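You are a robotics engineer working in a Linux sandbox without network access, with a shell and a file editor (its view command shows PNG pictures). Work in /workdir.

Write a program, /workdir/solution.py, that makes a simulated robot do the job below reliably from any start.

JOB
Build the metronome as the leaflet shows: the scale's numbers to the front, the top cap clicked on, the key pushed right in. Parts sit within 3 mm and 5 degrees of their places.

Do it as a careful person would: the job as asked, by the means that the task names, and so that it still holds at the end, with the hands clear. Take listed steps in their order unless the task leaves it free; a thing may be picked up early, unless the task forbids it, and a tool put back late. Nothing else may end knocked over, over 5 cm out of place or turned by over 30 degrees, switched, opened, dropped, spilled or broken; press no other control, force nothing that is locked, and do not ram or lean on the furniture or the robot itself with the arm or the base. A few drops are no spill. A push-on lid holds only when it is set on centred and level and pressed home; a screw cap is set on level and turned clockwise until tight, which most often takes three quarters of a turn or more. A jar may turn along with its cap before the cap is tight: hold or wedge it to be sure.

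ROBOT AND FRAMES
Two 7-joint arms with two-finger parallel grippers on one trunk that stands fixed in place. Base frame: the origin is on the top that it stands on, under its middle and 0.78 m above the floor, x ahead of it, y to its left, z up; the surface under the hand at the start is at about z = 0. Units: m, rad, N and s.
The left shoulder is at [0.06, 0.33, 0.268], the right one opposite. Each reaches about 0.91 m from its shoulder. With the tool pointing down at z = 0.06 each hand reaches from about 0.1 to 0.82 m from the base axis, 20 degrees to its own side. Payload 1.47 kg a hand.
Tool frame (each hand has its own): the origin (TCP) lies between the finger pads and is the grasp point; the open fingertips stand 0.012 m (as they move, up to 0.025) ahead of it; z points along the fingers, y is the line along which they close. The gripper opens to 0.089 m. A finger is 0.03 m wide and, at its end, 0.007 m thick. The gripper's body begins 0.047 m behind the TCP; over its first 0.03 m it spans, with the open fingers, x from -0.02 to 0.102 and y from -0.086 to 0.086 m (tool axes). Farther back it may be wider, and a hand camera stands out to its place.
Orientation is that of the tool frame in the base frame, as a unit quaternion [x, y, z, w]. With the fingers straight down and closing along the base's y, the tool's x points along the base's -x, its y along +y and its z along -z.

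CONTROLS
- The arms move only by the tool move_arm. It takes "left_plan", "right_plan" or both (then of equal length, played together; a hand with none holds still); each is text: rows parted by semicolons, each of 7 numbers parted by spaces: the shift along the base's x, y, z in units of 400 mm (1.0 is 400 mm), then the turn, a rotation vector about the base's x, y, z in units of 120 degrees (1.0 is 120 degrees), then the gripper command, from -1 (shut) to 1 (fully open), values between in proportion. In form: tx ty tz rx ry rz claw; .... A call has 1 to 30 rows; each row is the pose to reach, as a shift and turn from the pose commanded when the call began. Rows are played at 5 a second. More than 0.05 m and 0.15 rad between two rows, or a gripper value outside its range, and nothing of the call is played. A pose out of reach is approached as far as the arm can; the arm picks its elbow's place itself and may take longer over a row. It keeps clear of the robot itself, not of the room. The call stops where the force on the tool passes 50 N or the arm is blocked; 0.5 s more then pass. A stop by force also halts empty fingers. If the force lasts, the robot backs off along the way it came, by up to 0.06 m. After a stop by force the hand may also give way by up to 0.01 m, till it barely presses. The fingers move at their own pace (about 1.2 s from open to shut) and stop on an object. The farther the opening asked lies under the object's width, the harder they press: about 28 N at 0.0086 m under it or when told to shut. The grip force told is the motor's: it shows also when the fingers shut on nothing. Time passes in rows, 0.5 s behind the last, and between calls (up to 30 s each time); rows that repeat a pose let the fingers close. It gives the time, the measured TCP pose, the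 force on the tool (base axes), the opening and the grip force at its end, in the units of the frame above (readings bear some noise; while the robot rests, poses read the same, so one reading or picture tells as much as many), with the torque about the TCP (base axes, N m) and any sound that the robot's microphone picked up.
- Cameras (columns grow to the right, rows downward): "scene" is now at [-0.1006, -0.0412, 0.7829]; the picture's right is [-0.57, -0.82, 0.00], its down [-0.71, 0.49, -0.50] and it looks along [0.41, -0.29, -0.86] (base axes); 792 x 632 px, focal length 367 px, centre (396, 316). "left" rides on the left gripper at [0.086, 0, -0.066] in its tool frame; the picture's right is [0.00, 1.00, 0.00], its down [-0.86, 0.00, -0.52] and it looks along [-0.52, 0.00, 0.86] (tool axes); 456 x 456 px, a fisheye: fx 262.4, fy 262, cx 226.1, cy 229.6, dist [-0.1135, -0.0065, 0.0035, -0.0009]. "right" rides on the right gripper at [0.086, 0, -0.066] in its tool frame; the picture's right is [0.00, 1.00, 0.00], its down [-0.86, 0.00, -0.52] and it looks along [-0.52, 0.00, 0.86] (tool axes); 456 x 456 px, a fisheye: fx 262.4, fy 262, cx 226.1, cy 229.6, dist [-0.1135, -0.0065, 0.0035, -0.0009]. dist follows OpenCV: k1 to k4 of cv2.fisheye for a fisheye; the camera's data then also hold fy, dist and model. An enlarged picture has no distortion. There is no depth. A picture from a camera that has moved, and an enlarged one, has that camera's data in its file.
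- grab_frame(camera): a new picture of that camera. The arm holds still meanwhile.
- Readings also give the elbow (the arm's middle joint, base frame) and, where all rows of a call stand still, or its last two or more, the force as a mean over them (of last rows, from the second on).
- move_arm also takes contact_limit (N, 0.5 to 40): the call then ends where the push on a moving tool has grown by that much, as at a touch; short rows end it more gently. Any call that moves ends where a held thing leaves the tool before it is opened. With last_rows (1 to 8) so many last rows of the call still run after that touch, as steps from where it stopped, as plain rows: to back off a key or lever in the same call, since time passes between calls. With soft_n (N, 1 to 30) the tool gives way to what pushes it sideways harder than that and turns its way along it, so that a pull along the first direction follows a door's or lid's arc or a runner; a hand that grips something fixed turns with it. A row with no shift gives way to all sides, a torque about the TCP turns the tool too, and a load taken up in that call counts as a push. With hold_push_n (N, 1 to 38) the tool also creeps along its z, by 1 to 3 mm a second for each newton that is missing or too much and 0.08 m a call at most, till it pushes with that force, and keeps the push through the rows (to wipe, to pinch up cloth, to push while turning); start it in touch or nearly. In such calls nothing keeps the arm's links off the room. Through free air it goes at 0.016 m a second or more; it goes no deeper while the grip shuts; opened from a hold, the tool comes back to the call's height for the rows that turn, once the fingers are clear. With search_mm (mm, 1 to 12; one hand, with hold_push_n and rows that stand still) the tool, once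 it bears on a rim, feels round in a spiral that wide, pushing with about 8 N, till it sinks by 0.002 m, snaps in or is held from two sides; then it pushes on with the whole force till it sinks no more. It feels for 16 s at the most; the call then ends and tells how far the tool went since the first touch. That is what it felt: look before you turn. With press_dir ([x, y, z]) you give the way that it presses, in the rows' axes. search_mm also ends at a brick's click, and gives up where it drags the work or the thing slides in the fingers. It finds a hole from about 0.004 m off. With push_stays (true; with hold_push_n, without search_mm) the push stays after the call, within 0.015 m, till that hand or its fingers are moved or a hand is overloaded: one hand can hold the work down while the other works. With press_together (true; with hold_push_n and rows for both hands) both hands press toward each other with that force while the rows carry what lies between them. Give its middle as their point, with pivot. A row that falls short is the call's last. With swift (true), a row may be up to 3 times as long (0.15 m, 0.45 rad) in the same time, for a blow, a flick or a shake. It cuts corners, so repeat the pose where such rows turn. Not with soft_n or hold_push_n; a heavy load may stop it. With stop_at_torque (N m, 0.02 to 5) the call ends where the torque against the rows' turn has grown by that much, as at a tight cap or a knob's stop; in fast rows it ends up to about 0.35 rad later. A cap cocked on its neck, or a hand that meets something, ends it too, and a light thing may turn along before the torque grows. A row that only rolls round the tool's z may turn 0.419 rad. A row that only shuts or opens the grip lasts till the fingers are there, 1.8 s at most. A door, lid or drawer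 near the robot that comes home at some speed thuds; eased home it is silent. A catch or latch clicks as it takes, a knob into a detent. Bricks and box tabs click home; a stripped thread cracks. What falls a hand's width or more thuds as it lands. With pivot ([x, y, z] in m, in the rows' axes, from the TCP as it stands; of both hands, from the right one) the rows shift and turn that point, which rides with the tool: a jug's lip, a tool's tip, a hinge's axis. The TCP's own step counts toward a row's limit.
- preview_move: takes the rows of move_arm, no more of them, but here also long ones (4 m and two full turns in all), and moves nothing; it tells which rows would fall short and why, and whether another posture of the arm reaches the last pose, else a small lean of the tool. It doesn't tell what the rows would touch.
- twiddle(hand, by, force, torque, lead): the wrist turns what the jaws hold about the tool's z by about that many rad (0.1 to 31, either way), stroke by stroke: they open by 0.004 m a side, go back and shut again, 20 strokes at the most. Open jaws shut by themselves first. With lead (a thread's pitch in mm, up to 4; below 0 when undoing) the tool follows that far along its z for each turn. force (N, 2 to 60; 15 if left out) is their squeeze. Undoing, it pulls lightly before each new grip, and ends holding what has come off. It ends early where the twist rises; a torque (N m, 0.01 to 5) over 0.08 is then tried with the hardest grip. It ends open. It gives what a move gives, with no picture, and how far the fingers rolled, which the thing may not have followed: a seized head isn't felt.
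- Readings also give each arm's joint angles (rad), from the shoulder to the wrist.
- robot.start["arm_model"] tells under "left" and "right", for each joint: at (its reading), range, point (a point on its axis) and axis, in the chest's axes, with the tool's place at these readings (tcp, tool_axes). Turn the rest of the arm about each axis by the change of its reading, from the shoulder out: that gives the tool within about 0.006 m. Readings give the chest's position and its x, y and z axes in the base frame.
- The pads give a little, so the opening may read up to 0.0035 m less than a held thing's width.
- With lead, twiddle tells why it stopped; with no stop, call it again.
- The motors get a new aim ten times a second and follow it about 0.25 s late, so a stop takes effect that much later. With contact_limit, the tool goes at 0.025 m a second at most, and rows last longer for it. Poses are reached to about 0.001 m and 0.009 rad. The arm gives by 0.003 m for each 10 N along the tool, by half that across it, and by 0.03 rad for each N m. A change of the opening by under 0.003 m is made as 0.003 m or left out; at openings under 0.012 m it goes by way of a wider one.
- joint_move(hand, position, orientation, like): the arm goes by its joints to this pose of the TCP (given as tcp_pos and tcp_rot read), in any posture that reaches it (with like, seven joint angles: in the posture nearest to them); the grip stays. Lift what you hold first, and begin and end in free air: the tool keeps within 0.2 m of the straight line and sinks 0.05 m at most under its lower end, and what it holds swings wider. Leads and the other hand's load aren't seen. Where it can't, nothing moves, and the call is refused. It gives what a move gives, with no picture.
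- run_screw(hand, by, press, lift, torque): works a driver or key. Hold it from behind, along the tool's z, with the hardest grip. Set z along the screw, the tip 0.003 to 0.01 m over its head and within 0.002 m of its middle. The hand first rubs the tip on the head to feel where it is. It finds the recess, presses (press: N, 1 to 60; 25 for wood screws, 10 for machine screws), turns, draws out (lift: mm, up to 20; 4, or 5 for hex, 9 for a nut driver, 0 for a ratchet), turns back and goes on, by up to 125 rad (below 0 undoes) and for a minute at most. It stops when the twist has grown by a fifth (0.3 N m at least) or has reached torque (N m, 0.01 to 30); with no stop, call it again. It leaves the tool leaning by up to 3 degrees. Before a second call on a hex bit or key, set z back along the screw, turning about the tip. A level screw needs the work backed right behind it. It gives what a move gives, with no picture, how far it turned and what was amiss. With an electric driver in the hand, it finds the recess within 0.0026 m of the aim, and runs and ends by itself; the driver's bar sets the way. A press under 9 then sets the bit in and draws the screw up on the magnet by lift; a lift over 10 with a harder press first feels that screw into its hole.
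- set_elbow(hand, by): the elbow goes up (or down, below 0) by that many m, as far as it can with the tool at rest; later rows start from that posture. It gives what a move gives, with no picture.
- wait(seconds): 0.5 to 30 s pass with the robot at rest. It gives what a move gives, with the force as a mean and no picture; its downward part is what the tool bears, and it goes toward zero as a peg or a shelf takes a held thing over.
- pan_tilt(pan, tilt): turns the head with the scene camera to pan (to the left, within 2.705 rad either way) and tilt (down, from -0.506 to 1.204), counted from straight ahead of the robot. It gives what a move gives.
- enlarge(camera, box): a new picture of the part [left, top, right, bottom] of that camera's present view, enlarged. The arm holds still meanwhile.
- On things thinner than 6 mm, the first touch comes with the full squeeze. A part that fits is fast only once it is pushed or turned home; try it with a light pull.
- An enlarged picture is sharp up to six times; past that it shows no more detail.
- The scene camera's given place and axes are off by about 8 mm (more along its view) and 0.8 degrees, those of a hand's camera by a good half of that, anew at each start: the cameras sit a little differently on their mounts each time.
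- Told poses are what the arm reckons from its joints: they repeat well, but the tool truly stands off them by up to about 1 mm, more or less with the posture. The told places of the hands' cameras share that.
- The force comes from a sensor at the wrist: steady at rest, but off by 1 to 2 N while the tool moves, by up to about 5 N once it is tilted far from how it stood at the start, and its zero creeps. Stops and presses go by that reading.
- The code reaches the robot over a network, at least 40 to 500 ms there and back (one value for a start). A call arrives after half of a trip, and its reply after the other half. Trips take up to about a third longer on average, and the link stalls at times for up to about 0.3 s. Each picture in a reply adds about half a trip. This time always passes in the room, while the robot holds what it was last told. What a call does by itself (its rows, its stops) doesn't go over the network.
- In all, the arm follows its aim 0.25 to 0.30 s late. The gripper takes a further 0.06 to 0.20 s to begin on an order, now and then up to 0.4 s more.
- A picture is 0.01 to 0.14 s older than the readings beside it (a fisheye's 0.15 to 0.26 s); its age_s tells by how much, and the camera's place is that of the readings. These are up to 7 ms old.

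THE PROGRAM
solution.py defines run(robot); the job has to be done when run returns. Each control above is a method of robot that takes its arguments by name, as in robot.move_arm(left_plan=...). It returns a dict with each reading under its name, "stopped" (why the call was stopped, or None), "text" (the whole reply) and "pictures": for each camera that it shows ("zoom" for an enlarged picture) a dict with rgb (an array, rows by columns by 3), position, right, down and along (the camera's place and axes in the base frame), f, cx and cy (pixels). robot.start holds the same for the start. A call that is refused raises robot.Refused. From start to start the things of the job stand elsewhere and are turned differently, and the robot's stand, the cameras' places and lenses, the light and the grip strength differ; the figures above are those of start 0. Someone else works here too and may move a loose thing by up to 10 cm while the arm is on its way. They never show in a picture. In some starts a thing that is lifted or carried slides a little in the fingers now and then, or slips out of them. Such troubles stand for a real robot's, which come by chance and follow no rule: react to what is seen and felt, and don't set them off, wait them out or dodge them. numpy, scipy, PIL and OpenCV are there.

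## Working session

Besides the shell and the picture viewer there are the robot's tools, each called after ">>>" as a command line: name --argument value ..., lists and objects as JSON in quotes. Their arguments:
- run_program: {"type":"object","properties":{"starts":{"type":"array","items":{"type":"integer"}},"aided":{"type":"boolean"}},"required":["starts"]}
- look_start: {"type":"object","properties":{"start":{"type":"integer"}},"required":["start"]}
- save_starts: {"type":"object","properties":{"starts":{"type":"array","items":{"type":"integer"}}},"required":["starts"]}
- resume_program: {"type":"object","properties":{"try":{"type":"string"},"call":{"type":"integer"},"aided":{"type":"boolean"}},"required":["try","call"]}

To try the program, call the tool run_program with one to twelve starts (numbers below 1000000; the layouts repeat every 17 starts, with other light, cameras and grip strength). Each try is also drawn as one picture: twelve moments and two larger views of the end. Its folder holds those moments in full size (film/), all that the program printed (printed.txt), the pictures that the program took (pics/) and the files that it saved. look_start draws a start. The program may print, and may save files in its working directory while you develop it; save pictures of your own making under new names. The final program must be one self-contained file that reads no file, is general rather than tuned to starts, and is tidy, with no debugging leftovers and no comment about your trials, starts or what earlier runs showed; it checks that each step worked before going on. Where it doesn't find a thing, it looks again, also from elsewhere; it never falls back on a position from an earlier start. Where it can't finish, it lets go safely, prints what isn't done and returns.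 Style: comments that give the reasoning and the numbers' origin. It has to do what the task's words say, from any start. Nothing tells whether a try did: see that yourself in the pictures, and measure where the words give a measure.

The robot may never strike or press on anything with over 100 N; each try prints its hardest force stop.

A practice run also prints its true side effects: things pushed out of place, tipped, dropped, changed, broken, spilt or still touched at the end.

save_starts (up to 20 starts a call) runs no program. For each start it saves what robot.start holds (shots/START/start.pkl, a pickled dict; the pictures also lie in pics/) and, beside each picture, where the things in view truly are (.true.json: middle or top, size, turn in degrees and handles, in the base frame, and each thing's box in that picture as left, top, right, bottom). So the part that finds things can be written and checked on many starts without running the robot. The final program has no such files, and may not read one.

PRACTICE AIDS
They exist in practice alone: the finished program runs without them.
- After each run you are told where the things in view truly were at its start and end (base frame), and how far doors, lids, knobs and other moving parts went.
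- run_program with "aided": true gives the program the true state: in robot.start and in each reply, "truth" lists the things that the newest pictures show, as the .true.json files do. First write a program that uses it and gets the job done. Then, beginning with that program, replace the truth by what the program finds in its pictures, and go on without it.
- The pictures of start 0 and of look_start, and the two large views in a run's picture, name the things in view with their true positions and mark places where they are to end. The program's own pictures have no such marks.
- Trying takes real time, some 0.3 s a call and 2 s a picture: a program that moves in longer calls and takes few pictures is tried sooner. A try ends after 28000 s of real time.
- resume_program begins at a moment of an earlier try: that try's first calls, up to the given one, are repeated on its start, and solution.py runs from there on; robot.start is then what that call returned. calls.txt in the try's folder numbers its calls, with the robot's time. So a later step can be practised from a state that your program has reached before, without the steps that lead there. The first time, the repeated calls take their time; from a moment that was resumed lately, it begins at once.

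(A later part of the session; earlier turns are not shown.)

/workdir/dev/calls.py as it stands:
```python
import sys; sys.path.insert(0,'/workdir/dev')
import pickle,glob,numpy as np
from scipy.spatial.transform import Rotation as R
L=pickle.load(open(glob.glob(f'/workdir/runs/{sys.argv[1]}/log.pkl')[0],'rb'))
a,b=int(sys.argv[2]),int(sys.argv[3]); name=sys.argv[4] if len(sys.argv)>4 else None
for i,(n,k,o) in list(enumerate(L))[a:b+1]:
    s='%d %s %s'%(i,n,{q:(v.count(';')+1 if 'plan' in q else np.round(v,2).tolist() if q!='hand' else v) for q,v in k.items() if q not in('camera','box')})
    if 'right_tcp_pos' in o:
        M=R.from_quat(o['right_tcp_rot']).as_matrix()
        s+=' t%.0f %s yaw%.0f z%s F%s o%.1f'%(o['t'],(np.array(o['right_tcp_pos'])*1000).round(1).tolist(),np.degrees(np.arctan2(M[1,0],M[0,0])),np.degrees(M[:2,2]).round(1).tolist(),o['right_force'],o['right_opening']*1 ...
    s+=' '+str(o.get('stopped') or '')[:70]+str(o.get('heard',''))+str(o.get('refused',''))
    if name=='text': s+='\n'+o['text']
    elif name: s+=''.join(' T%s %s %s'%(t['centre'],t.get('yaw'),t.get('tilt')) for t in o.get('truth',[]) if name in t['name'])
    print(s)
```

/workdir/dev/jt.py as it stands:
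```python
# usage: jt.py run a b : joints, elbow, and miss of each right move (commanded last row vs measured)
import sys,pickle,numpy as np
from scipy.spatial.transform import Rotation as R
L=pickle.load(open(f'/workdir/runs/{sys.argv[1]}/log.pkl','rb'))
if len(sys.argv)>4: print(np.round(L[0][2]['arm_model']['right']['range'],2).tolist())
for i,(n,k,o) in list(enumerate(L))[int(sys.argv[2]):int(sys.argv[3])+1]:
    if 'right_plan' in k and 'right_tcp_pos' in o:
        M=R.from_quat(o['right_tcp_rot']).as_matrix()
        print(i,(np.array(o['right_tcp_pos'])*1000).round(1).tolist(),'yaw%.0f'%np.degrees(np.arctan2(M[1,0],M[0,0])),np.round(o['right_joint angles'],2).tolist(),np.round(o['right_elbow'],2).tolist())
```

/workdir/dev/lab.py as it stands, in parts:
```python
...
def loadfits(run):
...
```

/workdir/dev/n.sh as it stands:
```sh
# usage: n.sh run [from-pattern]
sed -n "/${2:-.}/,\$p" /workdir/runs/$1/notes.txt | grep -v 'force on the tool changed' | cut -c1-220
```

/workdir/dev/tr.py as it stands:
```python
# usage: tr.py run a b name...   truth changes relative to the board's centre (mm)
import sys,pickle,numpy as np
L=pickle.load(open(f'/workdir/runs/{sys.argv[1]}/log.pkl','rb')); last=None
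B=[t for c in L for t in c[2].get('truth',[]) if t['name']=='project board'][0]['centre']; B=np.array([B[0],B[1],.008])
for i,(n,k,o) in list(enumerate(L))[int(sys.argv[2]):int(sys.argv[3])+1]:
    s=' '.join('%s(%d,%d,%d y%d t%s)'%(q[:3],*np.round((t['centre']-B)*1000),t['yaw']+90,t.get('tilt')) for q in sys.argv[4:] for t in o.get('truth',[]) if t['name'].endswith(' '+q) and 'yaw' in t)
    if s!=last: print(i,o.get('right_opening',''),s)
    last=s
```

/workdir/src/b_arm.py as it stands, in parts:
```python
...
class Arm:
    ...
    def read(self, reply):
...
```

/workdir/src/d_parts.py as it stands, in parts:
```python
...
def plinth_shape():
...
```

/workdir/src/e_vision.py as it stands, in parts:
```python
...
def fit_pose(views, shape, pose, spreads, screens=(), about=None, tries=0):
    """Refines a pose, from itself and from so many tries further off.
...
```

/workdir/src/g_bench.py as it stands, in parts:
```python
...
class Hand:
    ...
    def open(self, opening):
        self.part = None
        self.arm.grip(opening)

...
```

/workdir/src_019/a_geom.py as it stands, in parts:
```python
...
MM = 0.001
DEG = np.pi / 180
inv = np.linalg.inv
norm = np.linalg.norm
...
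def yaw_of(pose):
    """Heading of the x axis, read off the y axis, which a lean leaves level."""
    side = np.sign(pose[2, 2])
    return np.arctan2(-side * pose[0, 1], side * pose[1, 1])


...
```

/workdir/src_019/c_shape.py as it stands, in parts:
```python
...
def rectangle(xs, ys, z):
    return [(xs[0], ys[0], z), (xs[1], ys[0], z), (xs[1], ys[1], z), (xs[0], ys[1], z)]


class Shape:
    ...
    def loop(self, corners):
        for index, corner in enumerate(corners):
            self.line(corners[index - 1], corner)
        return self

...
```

```bash
cd /workdir && sed -n '/== case/,/search/p' runs/022_start5/notes.txt | cut -c1-200 | grep -v 'force on the tool'; python dev/tr.py 022_start5 1 345 plinth movement key | awk 'NR<3 || $1>180' | cut -c1-150 | awk 'NR<10 || NR%4==0'; cat dev/show.py | head -20
```

```text
199 == case 0 False False
202 see case [0.7 -1.1 0.0 -0.0 -0.2 -0.4] 0.79
205 see case [-0.5 -0.1 -0.2 -0.1 -0.1 -0.0] 0.81
208 held case [1.3 -0.4 0.2 0.2 -0.5 0.4] 0.72 0.73
211 held case [-1.2 -0.1 -4.2 -0.0 0.3 -0.2] 0.76 0.78
211 base plinth [0.8 -0.0 -0.0 0.0 0.0 0.0] 0.41
214 left 0.28 force [-0.3 0.2 1.5] at [0.2 -0.6 0.3 -0.1 -0.1 -0.2]
218 press 0.3:4 0.2:6 0.2:4 0.4:-0 force [0.2 0.2 -0.1] True [-0.6 -1.0 0.4 -0.2 0.0 -0.2]
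221 settle [0.5 -0.2 0.9 -0.2 0.0 -0.2] [-0.1 -0.2 -0.9]
230 check plinth [-1.2 2.0 0.2 -0.0 -0.1 0.1] 0.59
230 proud [1.1 -2.1 0.9 0.0 0.2 0.1] 0.69
230 check case [1.2 -2.1 0.3 0.0 0.2 0.1] 0.68
230 == cap 14 False False
232 see cap [-0.6 1.2 -0.1 0.1 0.0 -0.9] 0.65
235 see cap [-0.2 -0.0 0.0 -0.0 0.0 0.4] 0.59
238 held cap [-0.1 -0.5 -0.3 -0.2 0.3 -0.1] 0.57 0.54
242 held cap [0.2 0.4 0.6 -0.2 -0.4 0.2] 0.61 0.61
242 base case [-0.3 -0.7 -0.0 0.1 0.1 0.1] 0.68
244 left 1.33 force [-0.1 -0.3 0.9] at [0.9 -0.4 1.3 -0.5 0.0 -0.1]
254 press 1.2:3 1.1:6 1.0:8 0.7:11 -0.4:12snap -0.9:15 -0.9:9 -0.9:6 -0.8:3 -0.8:1 force [0.1 -0.4 0.8] True [0.5 -0.1 -0.8 -0.5 0.0 -0.1]
261 check case [2.9 -2.4 0.3 0.1 0.2 0.3] 0.63
261 proud [-0.3 1.2 -0.3 1.4 1.5 -1.2] 0.53
261 check cap [0.1 0.7 -0.1 0.0 0.0 -0.3] 0.51
261 == key 0 False False
264 see key [0.8 0.1 -0.0 -0.0 -0.3 -0.1] 0.56
267 see key [-0.1 -2.3 0.0 0.2 -3.0 0.6] 0.51
270 held key [0.3 -0.5 0.1 0.1 0.0 -0.0] 0.67 0.65
277 held key [0.5 0.0 0.5 0.1 -0.0 -0.2] 0.72 0.68
277 base plinth [0.4 0.8 0.0 -0.0 -0.0 0.0] 0.35
279 left 21.01 force [-0.1 -0.1 -0.2] at [0.6 -21.0 -1.4 -0.4 -0.3 -0.3]
280 stop fell short
280 search force [-1.0 -4.8 -0.6] at [-2.5 -11.7 0.4 -0.6 -0.1 0.2]
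1 0.0888 pli(0,0,15 y0 t0) mov(2,267,20 y-50 t0) key(-48,-291,14 y0 t0)
17 0.0888 mov(2,267,20 y-50 t0) key(-48,-291,14 y0 t0)
189 0.0181 pli(1,0,15 y0 t0) mov(-1,0,36 y0 t0) key(-48,-291,14 y0 t0)
209 0.0528 mov(-1,0,36 y0 t0) key(-48,-291,14 y0 t0)
213 0.0528 pli(1,0,15 y0 t0) mov(-1,0,36 y0 t0) key(-48,-291,14 y0 t0)
268 0.0041 pli(1,0,15 y0 t0) mov(-1,0,36 y0 t0) key(-47,-291,14 y-1 t2)
269 0.0041 pli(1,0,15 y0 t0) mov(-1,0,36 y0 t0) key(-48,-291,69 y-1 t2)
271 0.0041 mov(-1,0,36 y0 t0) key(-48,-291,69 y-1 t1)
272 0.0041 pli(1,0,15 y0 t0) mov(-1,0,36 y0 t0) key(-48,-291,69 y-1 t1)
278 0.0041 pli(1,0,15 y0 t0) mov(-1,0,36 y0 t0) key(-3,-95,37 y0 t3)
283 0.0041 pli(-1,0,15 y-2 t0) mov(-3,2,37 y-3 t2) key(-6,-51,40 y2 t2)
287 0.0041 pli(-1,0,15 y-2 t0) mov(-3,2,37 y-3 t2) key(-6,-49,40 y1 t2)
293 0.0041 pli(-1,1,15 y-2 t0) mov(-3,2,37 y-3 t2) key(-6,-44,40 y1 t2)
297 0.0041 pli(-1,1,15 y-1 t0) mov(-3,2,37 y-3 t2) key(-6,-41,40 y0 t2)
305 0.0041 pli(-1,2,16 y-1 t1) mov(-3,4,37 y-3 t2) key(-6,-40,40 y0 t2)
310 0.0041 pli(0,3,16 y-1 t1) mov(-2,4,37 y-4 t2) key(-6,-39,40 y0 t2)
314 0.0043 pli(0,3,16 y-1 t1) mov(-2,5,37 y-4 t1) key(-6,-39,39 y-1 t3)
322 0.0043 pli(0,4,15 y-1 t0) mov(-2,6,36 y-4 t1) key(-6,-38,38 y-1 t3)
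327 0.0043 pli(0,4,15 y-2 t0) mov(-2,6,36 y-4 t0) key(-6,-38,37 y-1 t4)
336 0.0043 pli(0,5,15 y-2 t0) mov(-2,5,36 y-3 t1) key(-6,-38,37 y-1 t4)
342 0.0043 pli(0,5,15 y-2 t0) mov(-2,5,37 y-3 t2) key(-6,-39,37 y0 t5)
exec(open('/workdir/dev/lab.py').read())
# usage: show.py run cols call[r] ...   (r: raw)
F=loadfits(sys.argv[1]); ims=[]; L=None
for a in sys.argv[3:]:
    c=int(a.rstrip('r')); fs=[f for f in F if c in [v.call for v in f['views']]]
    if not fs or a[-1]=='r':
        L=L or loadlog(sys.argv[1]); ims.append(cv2.resize(list(L[c][2]['pictures'].values())[0]['rgb'],(456,456))); continue
    v=[v for v in fs[0]['views'] if v.call==c][0]; best={}
    for f in fs:
        if f['name'] not in best or f['out'][1]>best[f['name']]['out'][1]: best[f['name']]=f
    ims.append(draw(v,[(f['shape'],f['out'][0]) for f in best.values()],1))
sheet(ims,int(sys.argv[2]),rot=True,g=.7,labels=sys.argv[3:])
```

```bash
cd /workdir && python dev/jt.py 022_start2 186 243 | awk '{k=$6$7$8; if(k!=l)print; l=k}' | cut -c1-120; python - <<'E'
import pickle,glob,numpy as np
for r in sorted(glob.glob('/workdir/runs/02[12]_start*/log.pkl')):
    L=pickle.load(open(r,'rb')); J=np.array([o['right_joint angles'] for n,k,o in L if 'right_joint angles' in o]); E=np.array([o['right_elbow'] for n,k,o in L if 'right_elbow' in o])
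    print(r.split('/')[-2],'j1',J[:,0].min(),J[:,0].max(),'j2',J[:,1].min(),J[:,1].max(),'j3',J[:,2].min(),J[:,2].max(),'j7',J[:,6].min(),J[:,6].max(),'elbow y max %.2f min %.2f'%(E[:,1].max(),E[:,1].min()))
E
```

```text
186 [204.7, -501.4, 193.2] yaw-60 [-0.15, -1.11, -0.6, 2.81, -0.54, 1.38, 0.71] [-0.18, -0.32, 0.44]
187 [204.6, -501.3, 205.1] yaw-60 [-0.14, -1.11, -0.58, 2.78, -0.52, 1.41, 0.71] [-0.18, -0.32, 0.44]
189 [253.6, -359.9, 397.8] yaw0 [0.38, -0.95, -0.24, 2.23, -0.19, 1.84, 0.18] [-0.13, -0.42, 0.48]
192 [253.6, -359.9, 397.3] yaw0 [0.38, -0.95, -0.23, 2.23, -0.19, 1.84, 0.18] [-0.13, -0.42, 0.48]
193 [254.2, -359.8, 278.8] yaw0 [0.34, -1.1, -0.3, 2.64, -0.26, 1.58, 0.2] [-0.16, -0.42, 0.45]
194 [254.4, -360.1, 208.9] yaw0 [0.3, -1.14, -0.36, 2.84, -0.33, 1.41, 0.2] [-0.17, -0.42, 0.43]
200 [254.7, -360.0, 209.0] yaw0 [0.3, -1.13, -0.36, 2.84, -0.32, 1.41, 0.2] [-0.17, -0.42, 0.44]
204 [254.0, -359.5, 248.3] yaw0 [0.32, -1.12, -0.32, 2.73, -0.28, 1.51, 0.19] [-0.16, -0.42, 0.44]
205 [257.2, -350.7, 319.5] yaw120 [1.07, -1.29, -0.48, 2.47, -0.52, 1.9, -1.35] [-0.05, -0.58, 0.39]
207 [231.8, -400.8, 308.8] yaw-40 [0.07, -0.86, -0.35, 2.42, -0.12, 1.78, 0.55] [-0.13, -0.36, 0.5]
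208 [217.9, -426.2, 304.6] yaw-120 [-0.48, -1.04, -0.32, 2.58, 0.11, 1.62, 1.46] [-0.15, -0.24, 0.46]
210 [255.1, -359.9, 248.5] yaw-0 [0.28, -1.1, -0.29, 2.73, -0.26, 1.5, 0.17] [-0.16, -0.41, 0.45]
212 [255.4, -360.3, 209.6] yaw-0 [0.26, -1.11, -0.33, 2.84, -0.29, 1.4, 0.16] [-0.17, -0.41, 0.44]
214 [255.6, -360.3, 209.9] yaw-0 [0.26, -1.11, -0.32, 2.84, -0.29, 1.4, 0.16] [-0.17, -0.41, 0.44]
218 [252.8, -358.8, 213.2] yaw-0 [0.26, -1.12, -0.31, 2.84, -0.28, 1.42, 0.17] [-0.17, -0.41, 0.44]
219 [253.0, -358.9, 212.2] yaw-0 [0.27, -1.13, -0.33, 2.84, -0.29, 1.42, 0.18] [-0.17, -0.41, 0.44]
223 [252.9, -358.2, 248.6] yaw-0 [0.29, -1.11, -0.29, 2.73, -0.26, 1.51, 0.18] [-0.17, -0.41, 0.44]
224 [217.9, -423.9, 304.1] yaw-120 [-0.48, -1.05, -0.32, 2.59, 0.11, 1.63, 1.46] [-0.15, -0.24, 0.46]
226 [244.5, -373.7, 314.0] yaw40 [0.58, -1.03, -0.36, 2.46, -0.36, 1.81, -0.36] [-0.12, -0.47, 0.46]
227 [257.3, -348.4, 319.6] yaw120 [1.06, -1.28, -0.48, 2.47, -0.52, 1.89, -1.35] [-0.05, -0.58, 0.4]
229 [298.7, -547.8, 172.3] yaw-41 [0.45, -0.53, -1.09, 2.4, -0.43, 1.29, 0.38] [-0.03, -0.43, 0.53]
230 [321.9, -655.5, 76.3] yaw-129 [0.99, -0.37, -2.02, 2.34, -0.01, 0.76, 1.24] [0.03, -0.46, 0.53]
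232 [322.3, -655.0, 76.5] yaw-129 [1.0, -0.37, -2.01, 2.34, -0.01, 0.76, 1.24] [0.03, -0.46, 0.53]
233 [322.4, -655.2, 48.3] yaw-129 [1.08, -0.45, -2.11, 2.34, -0.09, 0.69, 1.27] [0.03, -0.49, 0.52]
236 [322.8, -654.5, 61.0] yaw-129 [1.04, -0.42, -2.06, 2.34, -0.06, 0.72, 1.26] [0.03, -0.48, 0.53]
238 [251.1, -366.7, 274.5] yaw-60 [1.66, 1.04, -2.5, 2.46, 0.53, 1.97, -0.04] [0.07, -0.1, 0.45]
241 [250.2, -365.4, 275.5] yaw-60 [1.68, 1.09, -2.51, 2.48, 0.54, 1.97, -0.04] [0.07, -0.09, 0.44]
242 [250.5, -365.9, 248.5] yaw-60 [1.69, 1.1, -2.48, 2.55, 0.57, 1.91, -0.05] [0.06, -0.08, 0.44]
021_start10 j1 -1.923 0.876 j2 -1.356 0.548 j3 -0.702 1.569 j7 -3.035 2.087 elbow y max -0.06 min -0.50
021_start16 j1 -1.754 0.85 j2 -1.602 0.155 j3 -1.662 1.501 j7 -2.051 2.381 elbow y max -0.04 min -0.58
021_start2 j1 -1.541 0.752 j2 -1.508 -0.162 j3 -0.789 0.915 j7 -1.923 2.402 elbow y max -0.11 min -0.52
021_start4 j1 -1.52 1.864 j2 -1.785 -0.222 j3 -1.688 1.546 j7 -1.888 3.051 elbow y max -0.13 min -0.63
021_start6 j1 -1.74 1.134 j2 -1.431 0.555 j3 -1.141 1.244 j7 -3.068 2.747 elbow y max -0.08 min -0.59
021_start7 j1 -1.937 1.016 j2 -1.344 0.546 j3 -0.696 1.112 j7 -3.053 2.293 elbow y max -0.09 min -0.56
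021_start8 j1 -1.559 1.094 j2 -1.323 -0.009 j3 -2.053 1.093 j7 -2.468 2.049 elbow y max -0.11 min -0.57
021_start9 j1 -1.555 0.628 j2 -1.304 -0.26 j3 -0.684 0.96 j7 -1.864 2.084 elbow y max -0.12 min -0.49
022_start0 j1 -1.721 0.717 j2 -1.539 0.557 j3 -1.703 1.162 j7 -3.07 2.138 elbow y max -0.09 min -0.50
022_start11 j1 -1.59 1.312 j2 -1.705 -0.077 j3 -1.733 1.241 j7 -1.813 2.232 elbow y max -0.10 min -0.56
022_start12 j1 -1.508 1.508 j2 -1.703 0.042 j3 -1.693 0.759 j7 -2.719 2.309 elbow y max -0.14 min -0.57
022_start13 j1 -1.524 1.431 j2 -1.703 0.003 j3 -1.688 0.801 j7 -2.25 2.124 elbow y max -0.12 min -0.57
022_start14 j1 -1.499 0.815 j2 -1.326 -0.257 j3 -0.836 0.805 j7 -1.721 2.133 elbow y max -0.14 min -0.51
022_start15 j1 -1.524 1.244 j2 -1.735 0.0 j3 -1.705 1.567 j7 -2.257 2.112 elbow y max -0.10 min -0.60
022_start16 j1 -1.518 1.213 j2 -1.723 0.129 j3 -1.717 1.339 j7 -2.039 1.993 elbow y max -0.06 min -0.59
022_start2 j1 -1.541 2.936 j2 -1.459 1.946 j3 -3.063 0.674 j7 -3.068 1.969 elbow y max -0.04 min -0.58
022_start5 j1 -1.538 1.183 j2 -1.667 0.23 j3 -2.234 0.621 j7 -2.482 1.916 elbow y max -0.13 min -0.59
022_start9 j1 -1.555 0.74 j2 -1.534 -0.26 j3 -0.824 0.845 j7 -1.855 2.08 elbow y max -0.10 min -0.49
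```

View /workdir/runs/022_start9/film.png

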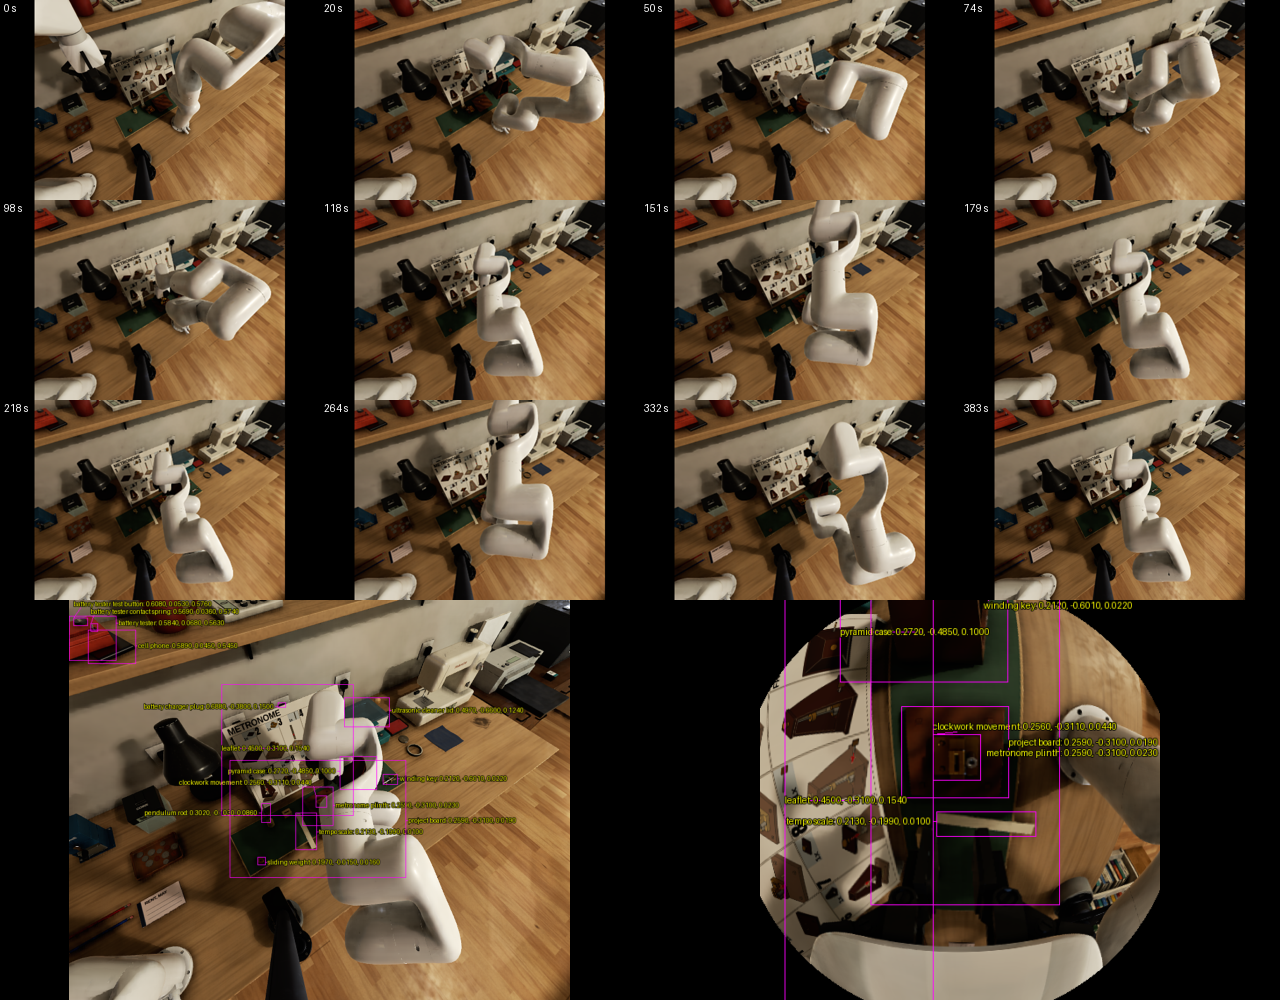

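```bash
cd /workdir && python dev/calls.py 022_start9 70 74 scale | cut -c1-260; python dev/calls.py 021_start9 1 200 | grep -n 'o3\.[0-9]\|o4\.[0-9]' | head -4 | cut -c1-150; python - <<'E'
import pickle,glob,numpy as np
from scipy.spatial.transform import Rotation as R
N=['movement','scale','rod','weight','case','cap','key']
for r in sorted(glob.glob('/workdir/runs/0*_start*/log.pkl')):
    try: L=pickle.load(open(r,'rb'))
    except Exception: continue
    ev=[]; prev={}; lifts=0; held=None
    for i,(n,k,o) in enumerate(L):
        if 'left the tool' in str(o.get('stopped')): ev.append('%d LEFT %s lift%d t%.0f'%(i,held,lifts,o['t']))
        if 'right_tcp_pos' not in o or 'truth' not in o: continue
        M=R.from_quat(o['right_tcp_rot']).as_matrix(); p=np.array(o['right_tcp_pos'])
        if o['right_grip_force']<10: prev={}; held=None; continue
        for t in o['truth']:
            q=t['name'].split()[-1]
            if q in N and 'centre' in t:
                c=np.array(t['centre']); l=M.T@(c-p)
                if q in prev:
                    l0,c0=prev[q]
                    if held is None and c[2]-c0[2]>0.006: held=q; lifts+=1
                    if held==q and np.linalg.norm(l-l0)>0.0028 and np.linalg.norm(o['right_force'])<3.5 and 'search_mm' not in k: ev.append('%d %s lift%d t%.0f %s'%(i,q,lifts,o['t'],((l-l0)*1000).round().tolist()))
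                prev[q]=(l,c)
    if lifts or ev: print(r.split('/')[-2],lifts,ev[:5])
E
```

```text
70 move_arm {'right_plan': 3} t137 [310.2, -176.6, 144.7] yaw89 z[-1.9, 0.3] F[0.2, -0.2, 0.1] o3.7  T[0.308, -0.175, 0.083] -91.0 2
71 move_arm {'right_plan': 12} t140 [311.8, -176.5, 199.5] yaw89 z[-1.9, 0.3] F[0.1, -0.2, -0.2] o3.7  T[0.31, -0.175, 0.124] -91.0 2
72 enlarge {}  T[0.31, -0.175, 0.124] -91.0 2
73 move_arm {'right_plan': 9} t142 [274.7, -261.9, 222.8] yaw89 z[-0.6, -1.4] F[-0.3, -0.4, 0.2] o0.0 stopped in row 5 (right hand): the held thing left the tool; the comma T[0.213, -0.199, 0.01] -98.0 90
74 move_arm {'right_plan': 3} t144 [274.8, -261.9, 222.7] yaw89 z[-0.6, -1.5] F[0.3, -0.3, 0.4] o20.0  T[0.213, -0.199, 0.01] -98.0 90
64:64 move_arm {'right_plan': 3} t134 [310.4, -175.6, 144.7] yaw-90 z[-1.8, -0.3] F[0.2, 0.0, -0.1] o3.7 
65:65 move_arm {'right_plan': 10} t137 [311.9, -174.7, 186.0] yaw-90 z[-1.9, -0.3] F[0.3, -0.4, -0.1] o3.7 
67:67 move_arm {'right_plan': 11} t140 [255.0, -312.3, 212.5] yaw-91 z[-0.1, 1.8] F[-0.2, 0.1, 3.2] o3.7 
70:70 move_arm {'right_plan': 2} t142 [254.2, -313.4, 212.5] yaw-90 z[0.1, 2.2] F[-0.1, 0.0, 0.4] o3.7 
007_start0 0 ['22 LEFT None lift0 t44']
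010_start1 3 []
011_start1 3 []
012_start1 1 []
014_start1 3 []
015_start1 1 []
016_start1 7 []
017_start1 2 []
018_start1 7 []
018_start3 7 []
019_start16 4 []
019_start2 3 []
019_start7 3 []
019_start9 2 ['66 LEFT None lift2 t132']
021_start10 7 []
021_start16 7 []
021_start2 4 []
021_start4 7 []
021_start6 7 []
021_start7 7 []
021_start8 7 []
021_start9 3 ['65 scale lift3 t137 [-0.0, 0.0, 11.0]']
022_start0 7 []
022_start11 7 ['248 key lift7 t557 [-2.0, -1.0, 2.0]']
022_start12 7 []
022_start13 7 []
022_start14 4 []
022_start15 7 []
022_start16 7 []
022_start2 6 []
022_start5 7 ['209 case lift5 t499 [2.0, 2.0, 4.0]']
022_start9 3 ['71 scale lift3 t140 [-0.0, 1.0, 14.0]', '73 LEFT scale lift3 t142', '73 scale lift3 t142 [66.0, -61.0, 136.0]']
```

```bash
cd /workdir && python dev/tr.py 022_start2 234 272 case cap | cut -c1-150; for r in 022_start{0,11,12,13,15,16} 021_start{4,6,7,8,10,16}; do echo == $r; sh dev/n.sh $r '== cap' | sed '/== key/,$d' | grep -E 'press|SLID|check cap' | cut -c1-200; done; python dev/calls.py 022_start2 246 254 text | grep -E '^[0-9]|right_wrist|heard' | cut -c1-130 | awk 'NR%4<3 && NR%4>0'
```

```text
234  cas(-1,1,108 y0 t0) cap(67,-290,14 y21 t0)
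236 0.0177 cas(-1,1,108 y0 t0) cap(68,-290,26 y21 t0)
238 0.0177 cas(-1,1,108 y0 t0) cap(-11,-1,240 y90 t1)
241 0.0177 cas(-1,1,108 y0 t0) cap(-12,0,240 y90 t2)
242 0.0177 cas(-1,1,108 y0 t0) cap(-11,-1,214 y90 t1)
244 0.0177 cas(-1,1,108 y0 t0) cap(-11,-1,214 y90 t0)
245 0.0177 cas(-1,1,108 y0 t0) cap(-11,-1,214 y90 t1)
246 0.0177 cas(-1,1,108 y0 t0) cap(-11,-1,214 y90 t0)
247 0.0177 cas(-1,1,108 y0 t0) cap(-11,-1,213 y90 t0)
251 0.0177 cas(0,1,108 y0 t0) cap(-11,-1,213 y90 t0)
258 0.0177 cas(-1,1,108 y0 t0) cap(-11,-1,213 y90 t0)
259 0.0177 cas(0,1,108 y0 t0) cap(-11,-1,213 y90 t0)
260 0.0177 cas(-1,1,108 y0 t0) cap(-11,-1,213 y90 t0)
261 0.0177 cas(-1,1,108 y0 t0) cap(-11,-1,214 y90 t0)
263 0.0177 cas(-1,1,108 y0 t0) cap(-12,-1,214 y90 t0)
264 0.0177 cas(-1,1,108 y0 t0) cap(-13,0,214 y90 t1)
265 0.026 cas(0,0,108 y0 t0) cap(-13,0,212 y89 t0)
== 022_start0
205 press 1.5:3 1.4:6 1.3:8 1.2:10 0.3:12snap 0.3:13 -0.4:16 -0.4:11 -0.3:7 -0.4:3 -0.4:3 -0.4:1 force [1.1 0.2 0.7] True [-0.1 0.2 -0.4 -0.1 -0.1 -0.3]
212 check cap [-0.0 0.0 0.0 0.0 0.1 -1.0] 0.53
== 022_start11
228 press 1.5:3 1.4:5 0.6:7 -0.6:7snap -0.7:11 -0.8:14 -0.9:17 -0.9:12 -0.9:7 -0.5:3 -0.5:1 force [1.0 0.1 0.6] True [0.1 -1.2 -0.5 -0.3 -0.0 0.1]
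235 check cap [-0.1 0.2 -0.1 0.0 0.1 -0.3] 0.56
== 022_start12
191 press 2.3:3 2.2:7 2.2:8 1.2:11snap 1.2:12 0.8:15 0.8:10 0.9:6 0.8:3 0.8:1 force [0.3 0.4 1.0] True [0.3 -0.5 0.8 -0.1 -0.2 0.1]
198 check cap [-0.0 -0.1 -0.1 0.0 0.1 0.0] 0.46
== 022_start13
220 press 1.0:3 0.9:7 0.8:8 -0.2:11snap -0.2:12 -0.3:15 -0.3:10 -0.2:6 -0.2:3 -0.3:1 force [0.1 -0.5 0.9] True [0.4 0.1 -0.3 -0.1 -0.1 0.1]
227 check cap [0.1 -0.3 -0.2 0.0 0.1 -0.2] 0.49
== 022_start15
187 press 1.7:3 1.4:6 1.3:9 1.0:10 0.1:13snap 0.1:15 0.1:10 0.1:6 0.4:3 0.4:0 force [0.3 -0.5 0.4] True [-1.2 0.3 0.4 0.5 0.3 0.3]
194 check cap [-0.1 0.1 -0.1 0.0 0.1 -0.4] 0.55
== 022_start16
187 press 1.1:3 1.2:6 1.1:8 1.0:11 -0.3:12snap -0.3:15 -0.3:9 -0.3:6 -0.3:3 -0.3:1 force [0.9 0.3 0.8] True [-0.3 0.2 -0.3 0.2 -0.2 0.1]
194 check cap [-0.3 -0.5 -0.1 0.0 0.1 0.7] 0.55
== 021_start4
184 press 0.7:3 0.6:8 0.5:10 -0.3:13snap -0.4:15 -0.6:17 -0.6:10 -0.4:1 force [0.6 -0.1 1.1]
191 check cap [-13.2 -0.4 197.2 0.2 0.1 -0.1] 0.56
== 021_start6
183 press 1.1:2 0.9:6 0.4:8 0.3:10 -0.3:12snap -0.4:14 -1.6:16 -1.6:18 -1.5:10 -1.4:5 -1.4:1 force [0.4 0.3 1.4]
190 check cap [-11.8 -0.1 197.2 -0.1 0.1 -0.6] 0.54
== 021_start7
182 press 0.5:3 0.3:6 0.3:8 0.1:11 -1.0:12snap -1.1:14 -2.1:15 -2.6:17 -2.6:10 -2.4:5 -2.3:1 force [0.8 0.1 1.0]
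189 check cap [-13.8 -0.3 197.0 0.0 0.1 -0.3] 0.53
== 021_start8
198 press 1.6:3 1.5:7 1.4:8 0.4:11snap 0.2:12 -0.2:15 -0.7:17 -0.6:8 -0.6:4 -0.5:3 force [1.2 0.0 2.7]
205 check cap [-12.4 0.1 197.0 0.1 0.2 -0.2] 0.50
== 021_start10
200 press 0.8:2 0.7:6 0.6:8 0.5:11 -0.3:12snap -0.4:15 -0.4:18 -0.4:10 -0.4:4 -0.4:3 force [0.8 0.1 2.6]
207 check cap [-13.2 0.4 197.0 -0.0 0.0 0.2] 0.54
== 021_start16
199 press 1.5:3 1.3:7 1.3:9 0.4:12snap 0.3:13 0.3:16 0.3:16 0.3:15 0.2:15 0.2:15 0.2:15 0.2:16 0.2:15 0.2:15 0.2:15 0.2:15 0.2:15 0.2:15 0.2:15 0.2:15 0.2:15 0.2:15 0.2:15 0.2:15 0.2:15 0.2:15 0.2:15 
206 check cap [-13.1 -0.5 196.8 0.1 0.1 1.1] 0.52
246 move_arm {'right_plan': 1} t495 [251.0, -366.2, 248.4] yaw-60 z[-8.8, 15.6] F[-1.8, -0.3, 14.4] o17.7 
right_wrist_torque: [0.13, 0.1, 0.02]
248 move_arm {'right_plan': 1} t496 [250.6, -366.2, 247.5] yaw-60 z[-8.7, 15.5] F[0.8, 0.4, 18.1] o17.7 
right_wrist_torque: [0.11, 0.06, 0.0]
250 move_arm {'right_plan': 1} t498 [250.8, -366.3, 247.4] yaw-60 z[-8.7, 15.4] F[-1.9, 2.2, 26.9] o17.7 
right_wrist_torque: [0.13, 0.11, -0.01]
252 move_arm {'right_plan': 1} t500 [250.8, -366.3, 247.4] yaw-60 z[-8.5, 15.3] F[-2.1, 1.5, 33.8] o17.7 
right_wrist_torque: [0.12, 0.11, 0.0]
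254 move_arm {'right_plan': 1} t501 [250.8, -366.3, 247.3] yaw-60 z[-8.5, 15.1] F[-2.4, 0.6, 40.7] o17.7 
right_wrist_torque: [0.09, 0.11, -0.02]
```

```bash
cd /workdir && python dev/calls.py 022_start5 222 232 | cut -c1-60 | grep enl; python dev/show.py 022_start5 2 227 230 276 277
```

```text
227 enlarge {} 
230 enlarge {} 
232 enlarge {} 
```

View /tmp/m.png

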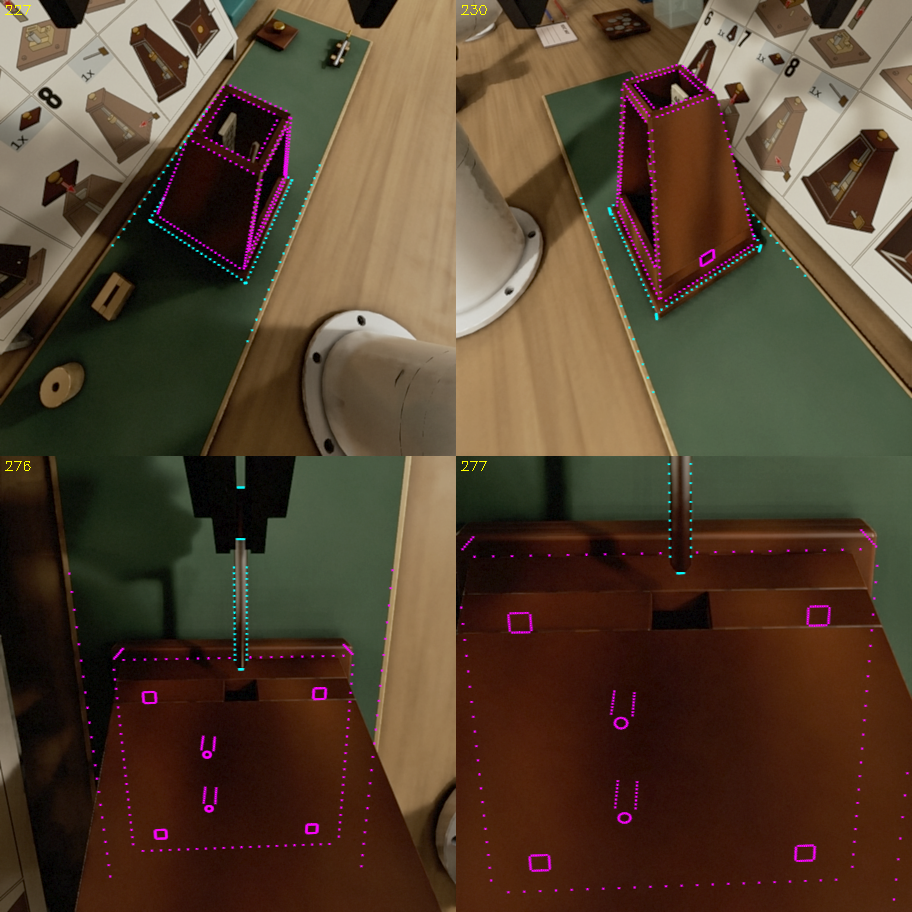

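```bash
cd /workdir && cat dev/lab.py | head -60; cat dev/ed.py; cat > /tmp/t.py <<'E'
exec(open('/workdir/dev/lab.py').read())
def pl(foot):
    s=plinth_shape()
    if foot: s.loop(rectangle((-59.8,59.8),(-59.8,59.8),foot))
    return s
S=[pl(0),pl(0.6)]
for r in ['022_start%d'%i for i in (0,2,5,11,12,13,15,16)]:
    F=[f for f in loadfits(r) if f['name']=='plinth' and len(f['views'])>1][:5]
    B=F[0]['pose']
    for s in S:
        out=[]
        for f in F:
            p,sh=fit_pose(f['views'],s,B,(1.5,1.5,.3,.2,.2,1),f['screens'],tries=4)
            d=inv(B)@p; out.append('%5.1f %4.1f %4.1f (%.2f)'%(d[0,3]/MM,d[1,3]/MM,yaw_of(d)/DEG,sh))
        print(r[-7:],' |'.join(out))
E
python /tmp/t.py
```

```text
import sys,glob; sys.path.insert(0,'/workdir/dev')
from off import loadlog,picviews,sheet,CAMR,pickle
for _f in sorted(glob.glob('/workdir/src/[a-z]_*.py')): exec(compile(open(_f).read(),_f,'exec'))
np.set_printoptions(precision=2,suppress=True,linewidth=170)
TOLD=shift(0.08647,0.0010,-0.06563); TOLD[:3,:3]=CAMR
def mkviews(run,mount=None,opening=0.089):
    return {k:View(p,camera_pose(p)@inv(TOLD),TOLD if mount is None else mount,opening) for k,p in picviews(run).items()}
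def six(T): return np.r_[place_of(T)/MM,turn_of(T)/DEG]
def draw(v,items,k=2,screens=()):
    im=cv2.resize(v.rgb,None,fx=k,fy=k,interpolation=cv2.INTER_CUBIC)
    for j,(s,T) in enumerate(items):
        P=apply(T,s.outline(place_of(inv(T)@v.camera))[:,:3]); P=P[v.shows(P,[i for n,i in enumerate(items) if n!=j]+list(screens))]
        for u in v.project(P): cv2.circle(im,tuple(((u+.5)*k*8-4).astype(int)),8 if k>1 else 4,[(0,255,255),(255,0,255),(0,255,0),(255,255,0)][j%4],-1,cv2.LINE_AA,3)
    return im
def edge_report(shape,obs,reach=1.2,names=None):
    """obs: (view,pose,screens). Per edge: best displacement (mm) and radius change."""
    out=[]
    for i,e in enumerate(list(shape.edges)+list(shape.barrels)):
        s=Shape(); s.solids=shape.solids
        if isinstance(e,tuple): s.barrels=[e]; P=e[0][:,:3]; t=e[0][0,3:]; kind='barrel'
        else: s.edges=[e]; P=e[:,:3]; t=e[0,3:]; kind='line' if np.allclose(e[:,3:],t) else 'ring'
        c=P.mean(0); A=[];b=[];w=[]
        for v,T,sc in obs:
            m=v.match(s,T,reach*MM,sc)
            if not m: continue
            r=m.misses(T); J=[(m.misses(T@shift(*d))-r)/1e-4 for d in np.eye(3)*1e-4]
            p0=m.points.copy(); d=p0-c
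            if kind=='barrel': d-=np.outer(d@t,t)
            m.points=p0+unit(d)*1e-4*(kind!='line'); J.append((m.misses(T)-r)/1e-4)
            A.append(np.array(J).T); b.append(-r/MM); w.append(m.trust**2/(1+(m.pixel/0.0003)**2))
        if not A: continue
        A=np.vstack(A);b=np.concatenate(b);w=np.concatenate(w);x=np.zeros(4)
        if w.sum()<8: continue
        for _ in range(20):
            W=w/(1+((A@x-b)/0.2)**2); x=np.linalg.solve(A.T*W@A+np.eye(4)*0.3,A.T*W@b)
        print(i,kind,(c/MM).round(1),'xyz'[np.abs(t).argmax()] if kind!='ring' else 'r%.1f'%(norm(P[0]-c)/MM),x,'n%d'%w.sum(),'mad %.2f'%np.median(abs(A@x-b)))
def note(*a): print(*[six(x) if getattr(x,'shape',0)==(4,4) else x for x in a])
def loadfits(run):
    L=loadlog(run); F=pickle.load(open(glob.glob(f'/workdir/runs/{run}/fits.pkl')[0],'rb')); V={}; S={}
    def sh(n):
        if n not in S: S[n]=globals()[n+'_shape']()
        return S[n]
    for f in F:
        for c,tool,m,o in f['views']:
            if c not in V: V[c]=View(L[c][2]['pictures']['zoom'],tool,m,o); V[c].call=c; V[c].opening=o
        f['call']=c; f['views']=[V[v[0]] for v in f['views']]; f['name']=f['shape']; f['shape']=sh(f['shape']); f['screens']=[(sh(n),p) for n,p in f['screens'] if n]
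    return F
def refit(f,**k): return fit_pose(**{**{q:f[q] for q in('views','shape','pose','spreads','screens','about','tries')},**k})
import os
if os.path.exists('/tmp/m.png'): os.remove('/tmp/m.png')
def crop(v,P,half,n=300):
    u=v.project(np.array([P]))[0]; s=v.focal/norm(P-place_of(v.camera))*half
    M=np.array([[2*s/n,0,u[0]-s],[0,2*s/n,u[1]-s]])
    return cv2.warpAffine(v.rgb,M,(n,n),flags=cv2.WARP_INVERSE_MAP|cv2.INTER_CUBIC)
import glob
def sub(key,*pairs):
    p=glob.glob(f'/workdir/src/{key}_*.py')[0]; s=open(p).read()
    for a,b in zip(pairs[::2],pairs[1::2]):
        assert s.count(a)==1,(s.count(a),a); s=s.replace(a,b)
    open(p,'w').write(s)
def between(key,a,b,new):
    p=glob.glob(f'/workdir/src/{key}_*.py')[0]; s=open(p).read()
    i=s.index(a); j=s.index(b,i+1) if b else len(s)
    open(p,'w').write(s[:i]+new+s[j:])
_start0  -0.7  0.0  0.0 (0.57) | -0.4 -0.2 -0.0 (0.60) | -0.0  0.8  0.1 (0.45) | -0.7  1.2 -0.1 (0.71) |  0.2  1.1  0.2 (0.62)
_start0  -0.7  0.0  0.0 (0.53) | -0.4 -0.1 -0.0 (0.60) | -0.1  0.8 -0.1 (0.47) | -0.7  1.1 -0.0 (0.65) |  0.4  2.7  0.1 (0.74)
_start2  -1.3 -0.3 -0.2 (0.53) | -0.1 -0.2 -0.0 (0.65) |  1.3  0.1  0.2 (0.41) | -0.1  1.9 -0.1 (0.56) | -0.1  1.9 -0.1 (0.60)
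_start2  -1.5 -0.3 -0.3 (0.51) | -0.1 -0.1 -0.0 (0.65) |  1.4  0.1  0.3 (0.44) | -0.1  1.2 -0.0 (0.59) | -0.2  1.3 -0.1 (0.61)
_start5  -0.3 -0.6 -0.4 (0.70) |  0.5  0.2  0.1 (0.51) |  0.7 -0.1  0.1 (0.45) | -1.1  2.1  0.1 (0.58) |  0.2 -1.4 -0.4 (0.70)
_start5  -0.3 -0.7 -0.4 (0.72) |  0.6  0.2  0.1 (0.53) |  1.0  0.0 -0.1 (0.49) | -0.9  1.2  0.2 (0.54) |  0.1 -1.3 -0.4 (0.71)
start11  -0.2 -1.5 -0.2 (0.69) | -0.2 -0.1 -0.0 (0.64) |  0.8 -0.3 -0.0 (0.45) | -0.4  2.3  0.0 (0.62) | -0.8 -0.5 -0.1 (0.58)
start11  -0.2 -1.5 -0.2 (0.67) | -0.1  0.0 -0.0 (0.62) |  0.9 -0.1 -0.3 (0.49) | -0.3  2.9  0.0 (0.61) | -0.6  2.5 -0.2 (0.57)
start12  -0.7 -0.3 -0.2 (0.53) | -0.2  0.0  0.0 (0.68) | -0.2 -0.2  0.7 (0.40) | -0.6  0.4  0.1 (0.56) |  0.1 -0.6 -0.1 (0.63)
start12  -0.8 -0.3 -0.2 (0.51) | -0.2  0.1  0.0 (0.67) |  0.1  0.2  0.1 (0.42) | -0.5  1.1  0.1 (0.55) |  0.1  1.0 -0.0 (0.71)
start13   0.2  1.0 -0.4 (0.57) | -0.3 -0.5  0.1 (0.64) | -0.2 -0.7 -0.1 (0.44) | -0.0  1.3  0.1 (0.63) | -0.2  1.3  0.1 (0.64)
start13   0.1  1.0 -0.5 (0.53) | -0.3 -0.4  0.0 (0.64) | -0.3 -0.6 -0.4 (0.47) | -0.0  1.0  0.0 (0.57) | -0.2  0.9  0.1 (0.59)
start15  -0.7 -0.9 -0.0 (0.55) | -0.2 -0.1 -0.0 (0.68) |  0.3 -0.2 -0.2 (0.49) | -0.4  1.9  0.1 (0.61) |  0.7  0.5 -0.3 (0.72)
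start15  -0.7 -0.9 -0.0 (0.52) | -0.2 -0.0 -0.1 (0.69) |  0.1 -0.1 -0.1 (0.55) | -0.3  2.3  0.1 (0.59) |  0.7  0.5 -0.2 (0.73)
start16  -0.1  0.5  0.2 (0.60) | -0.4 -0.0  0.0 (0.67) | -0.2 -0.2 -0.0 (0.48) | -0.3 -0.1 -0.1 (0.67) | -0.9 -0.1  0.0 (0.62)
start16  -0.2  0.5  0.1 (0.61) | -0.4  0.1  0.0 (0.67) | -0.2 -0.0 -0.4 (0.51) | -0.3  0.2 -0.1 (0.66) | -0.4  1.7 -0.1 (0.69)
```

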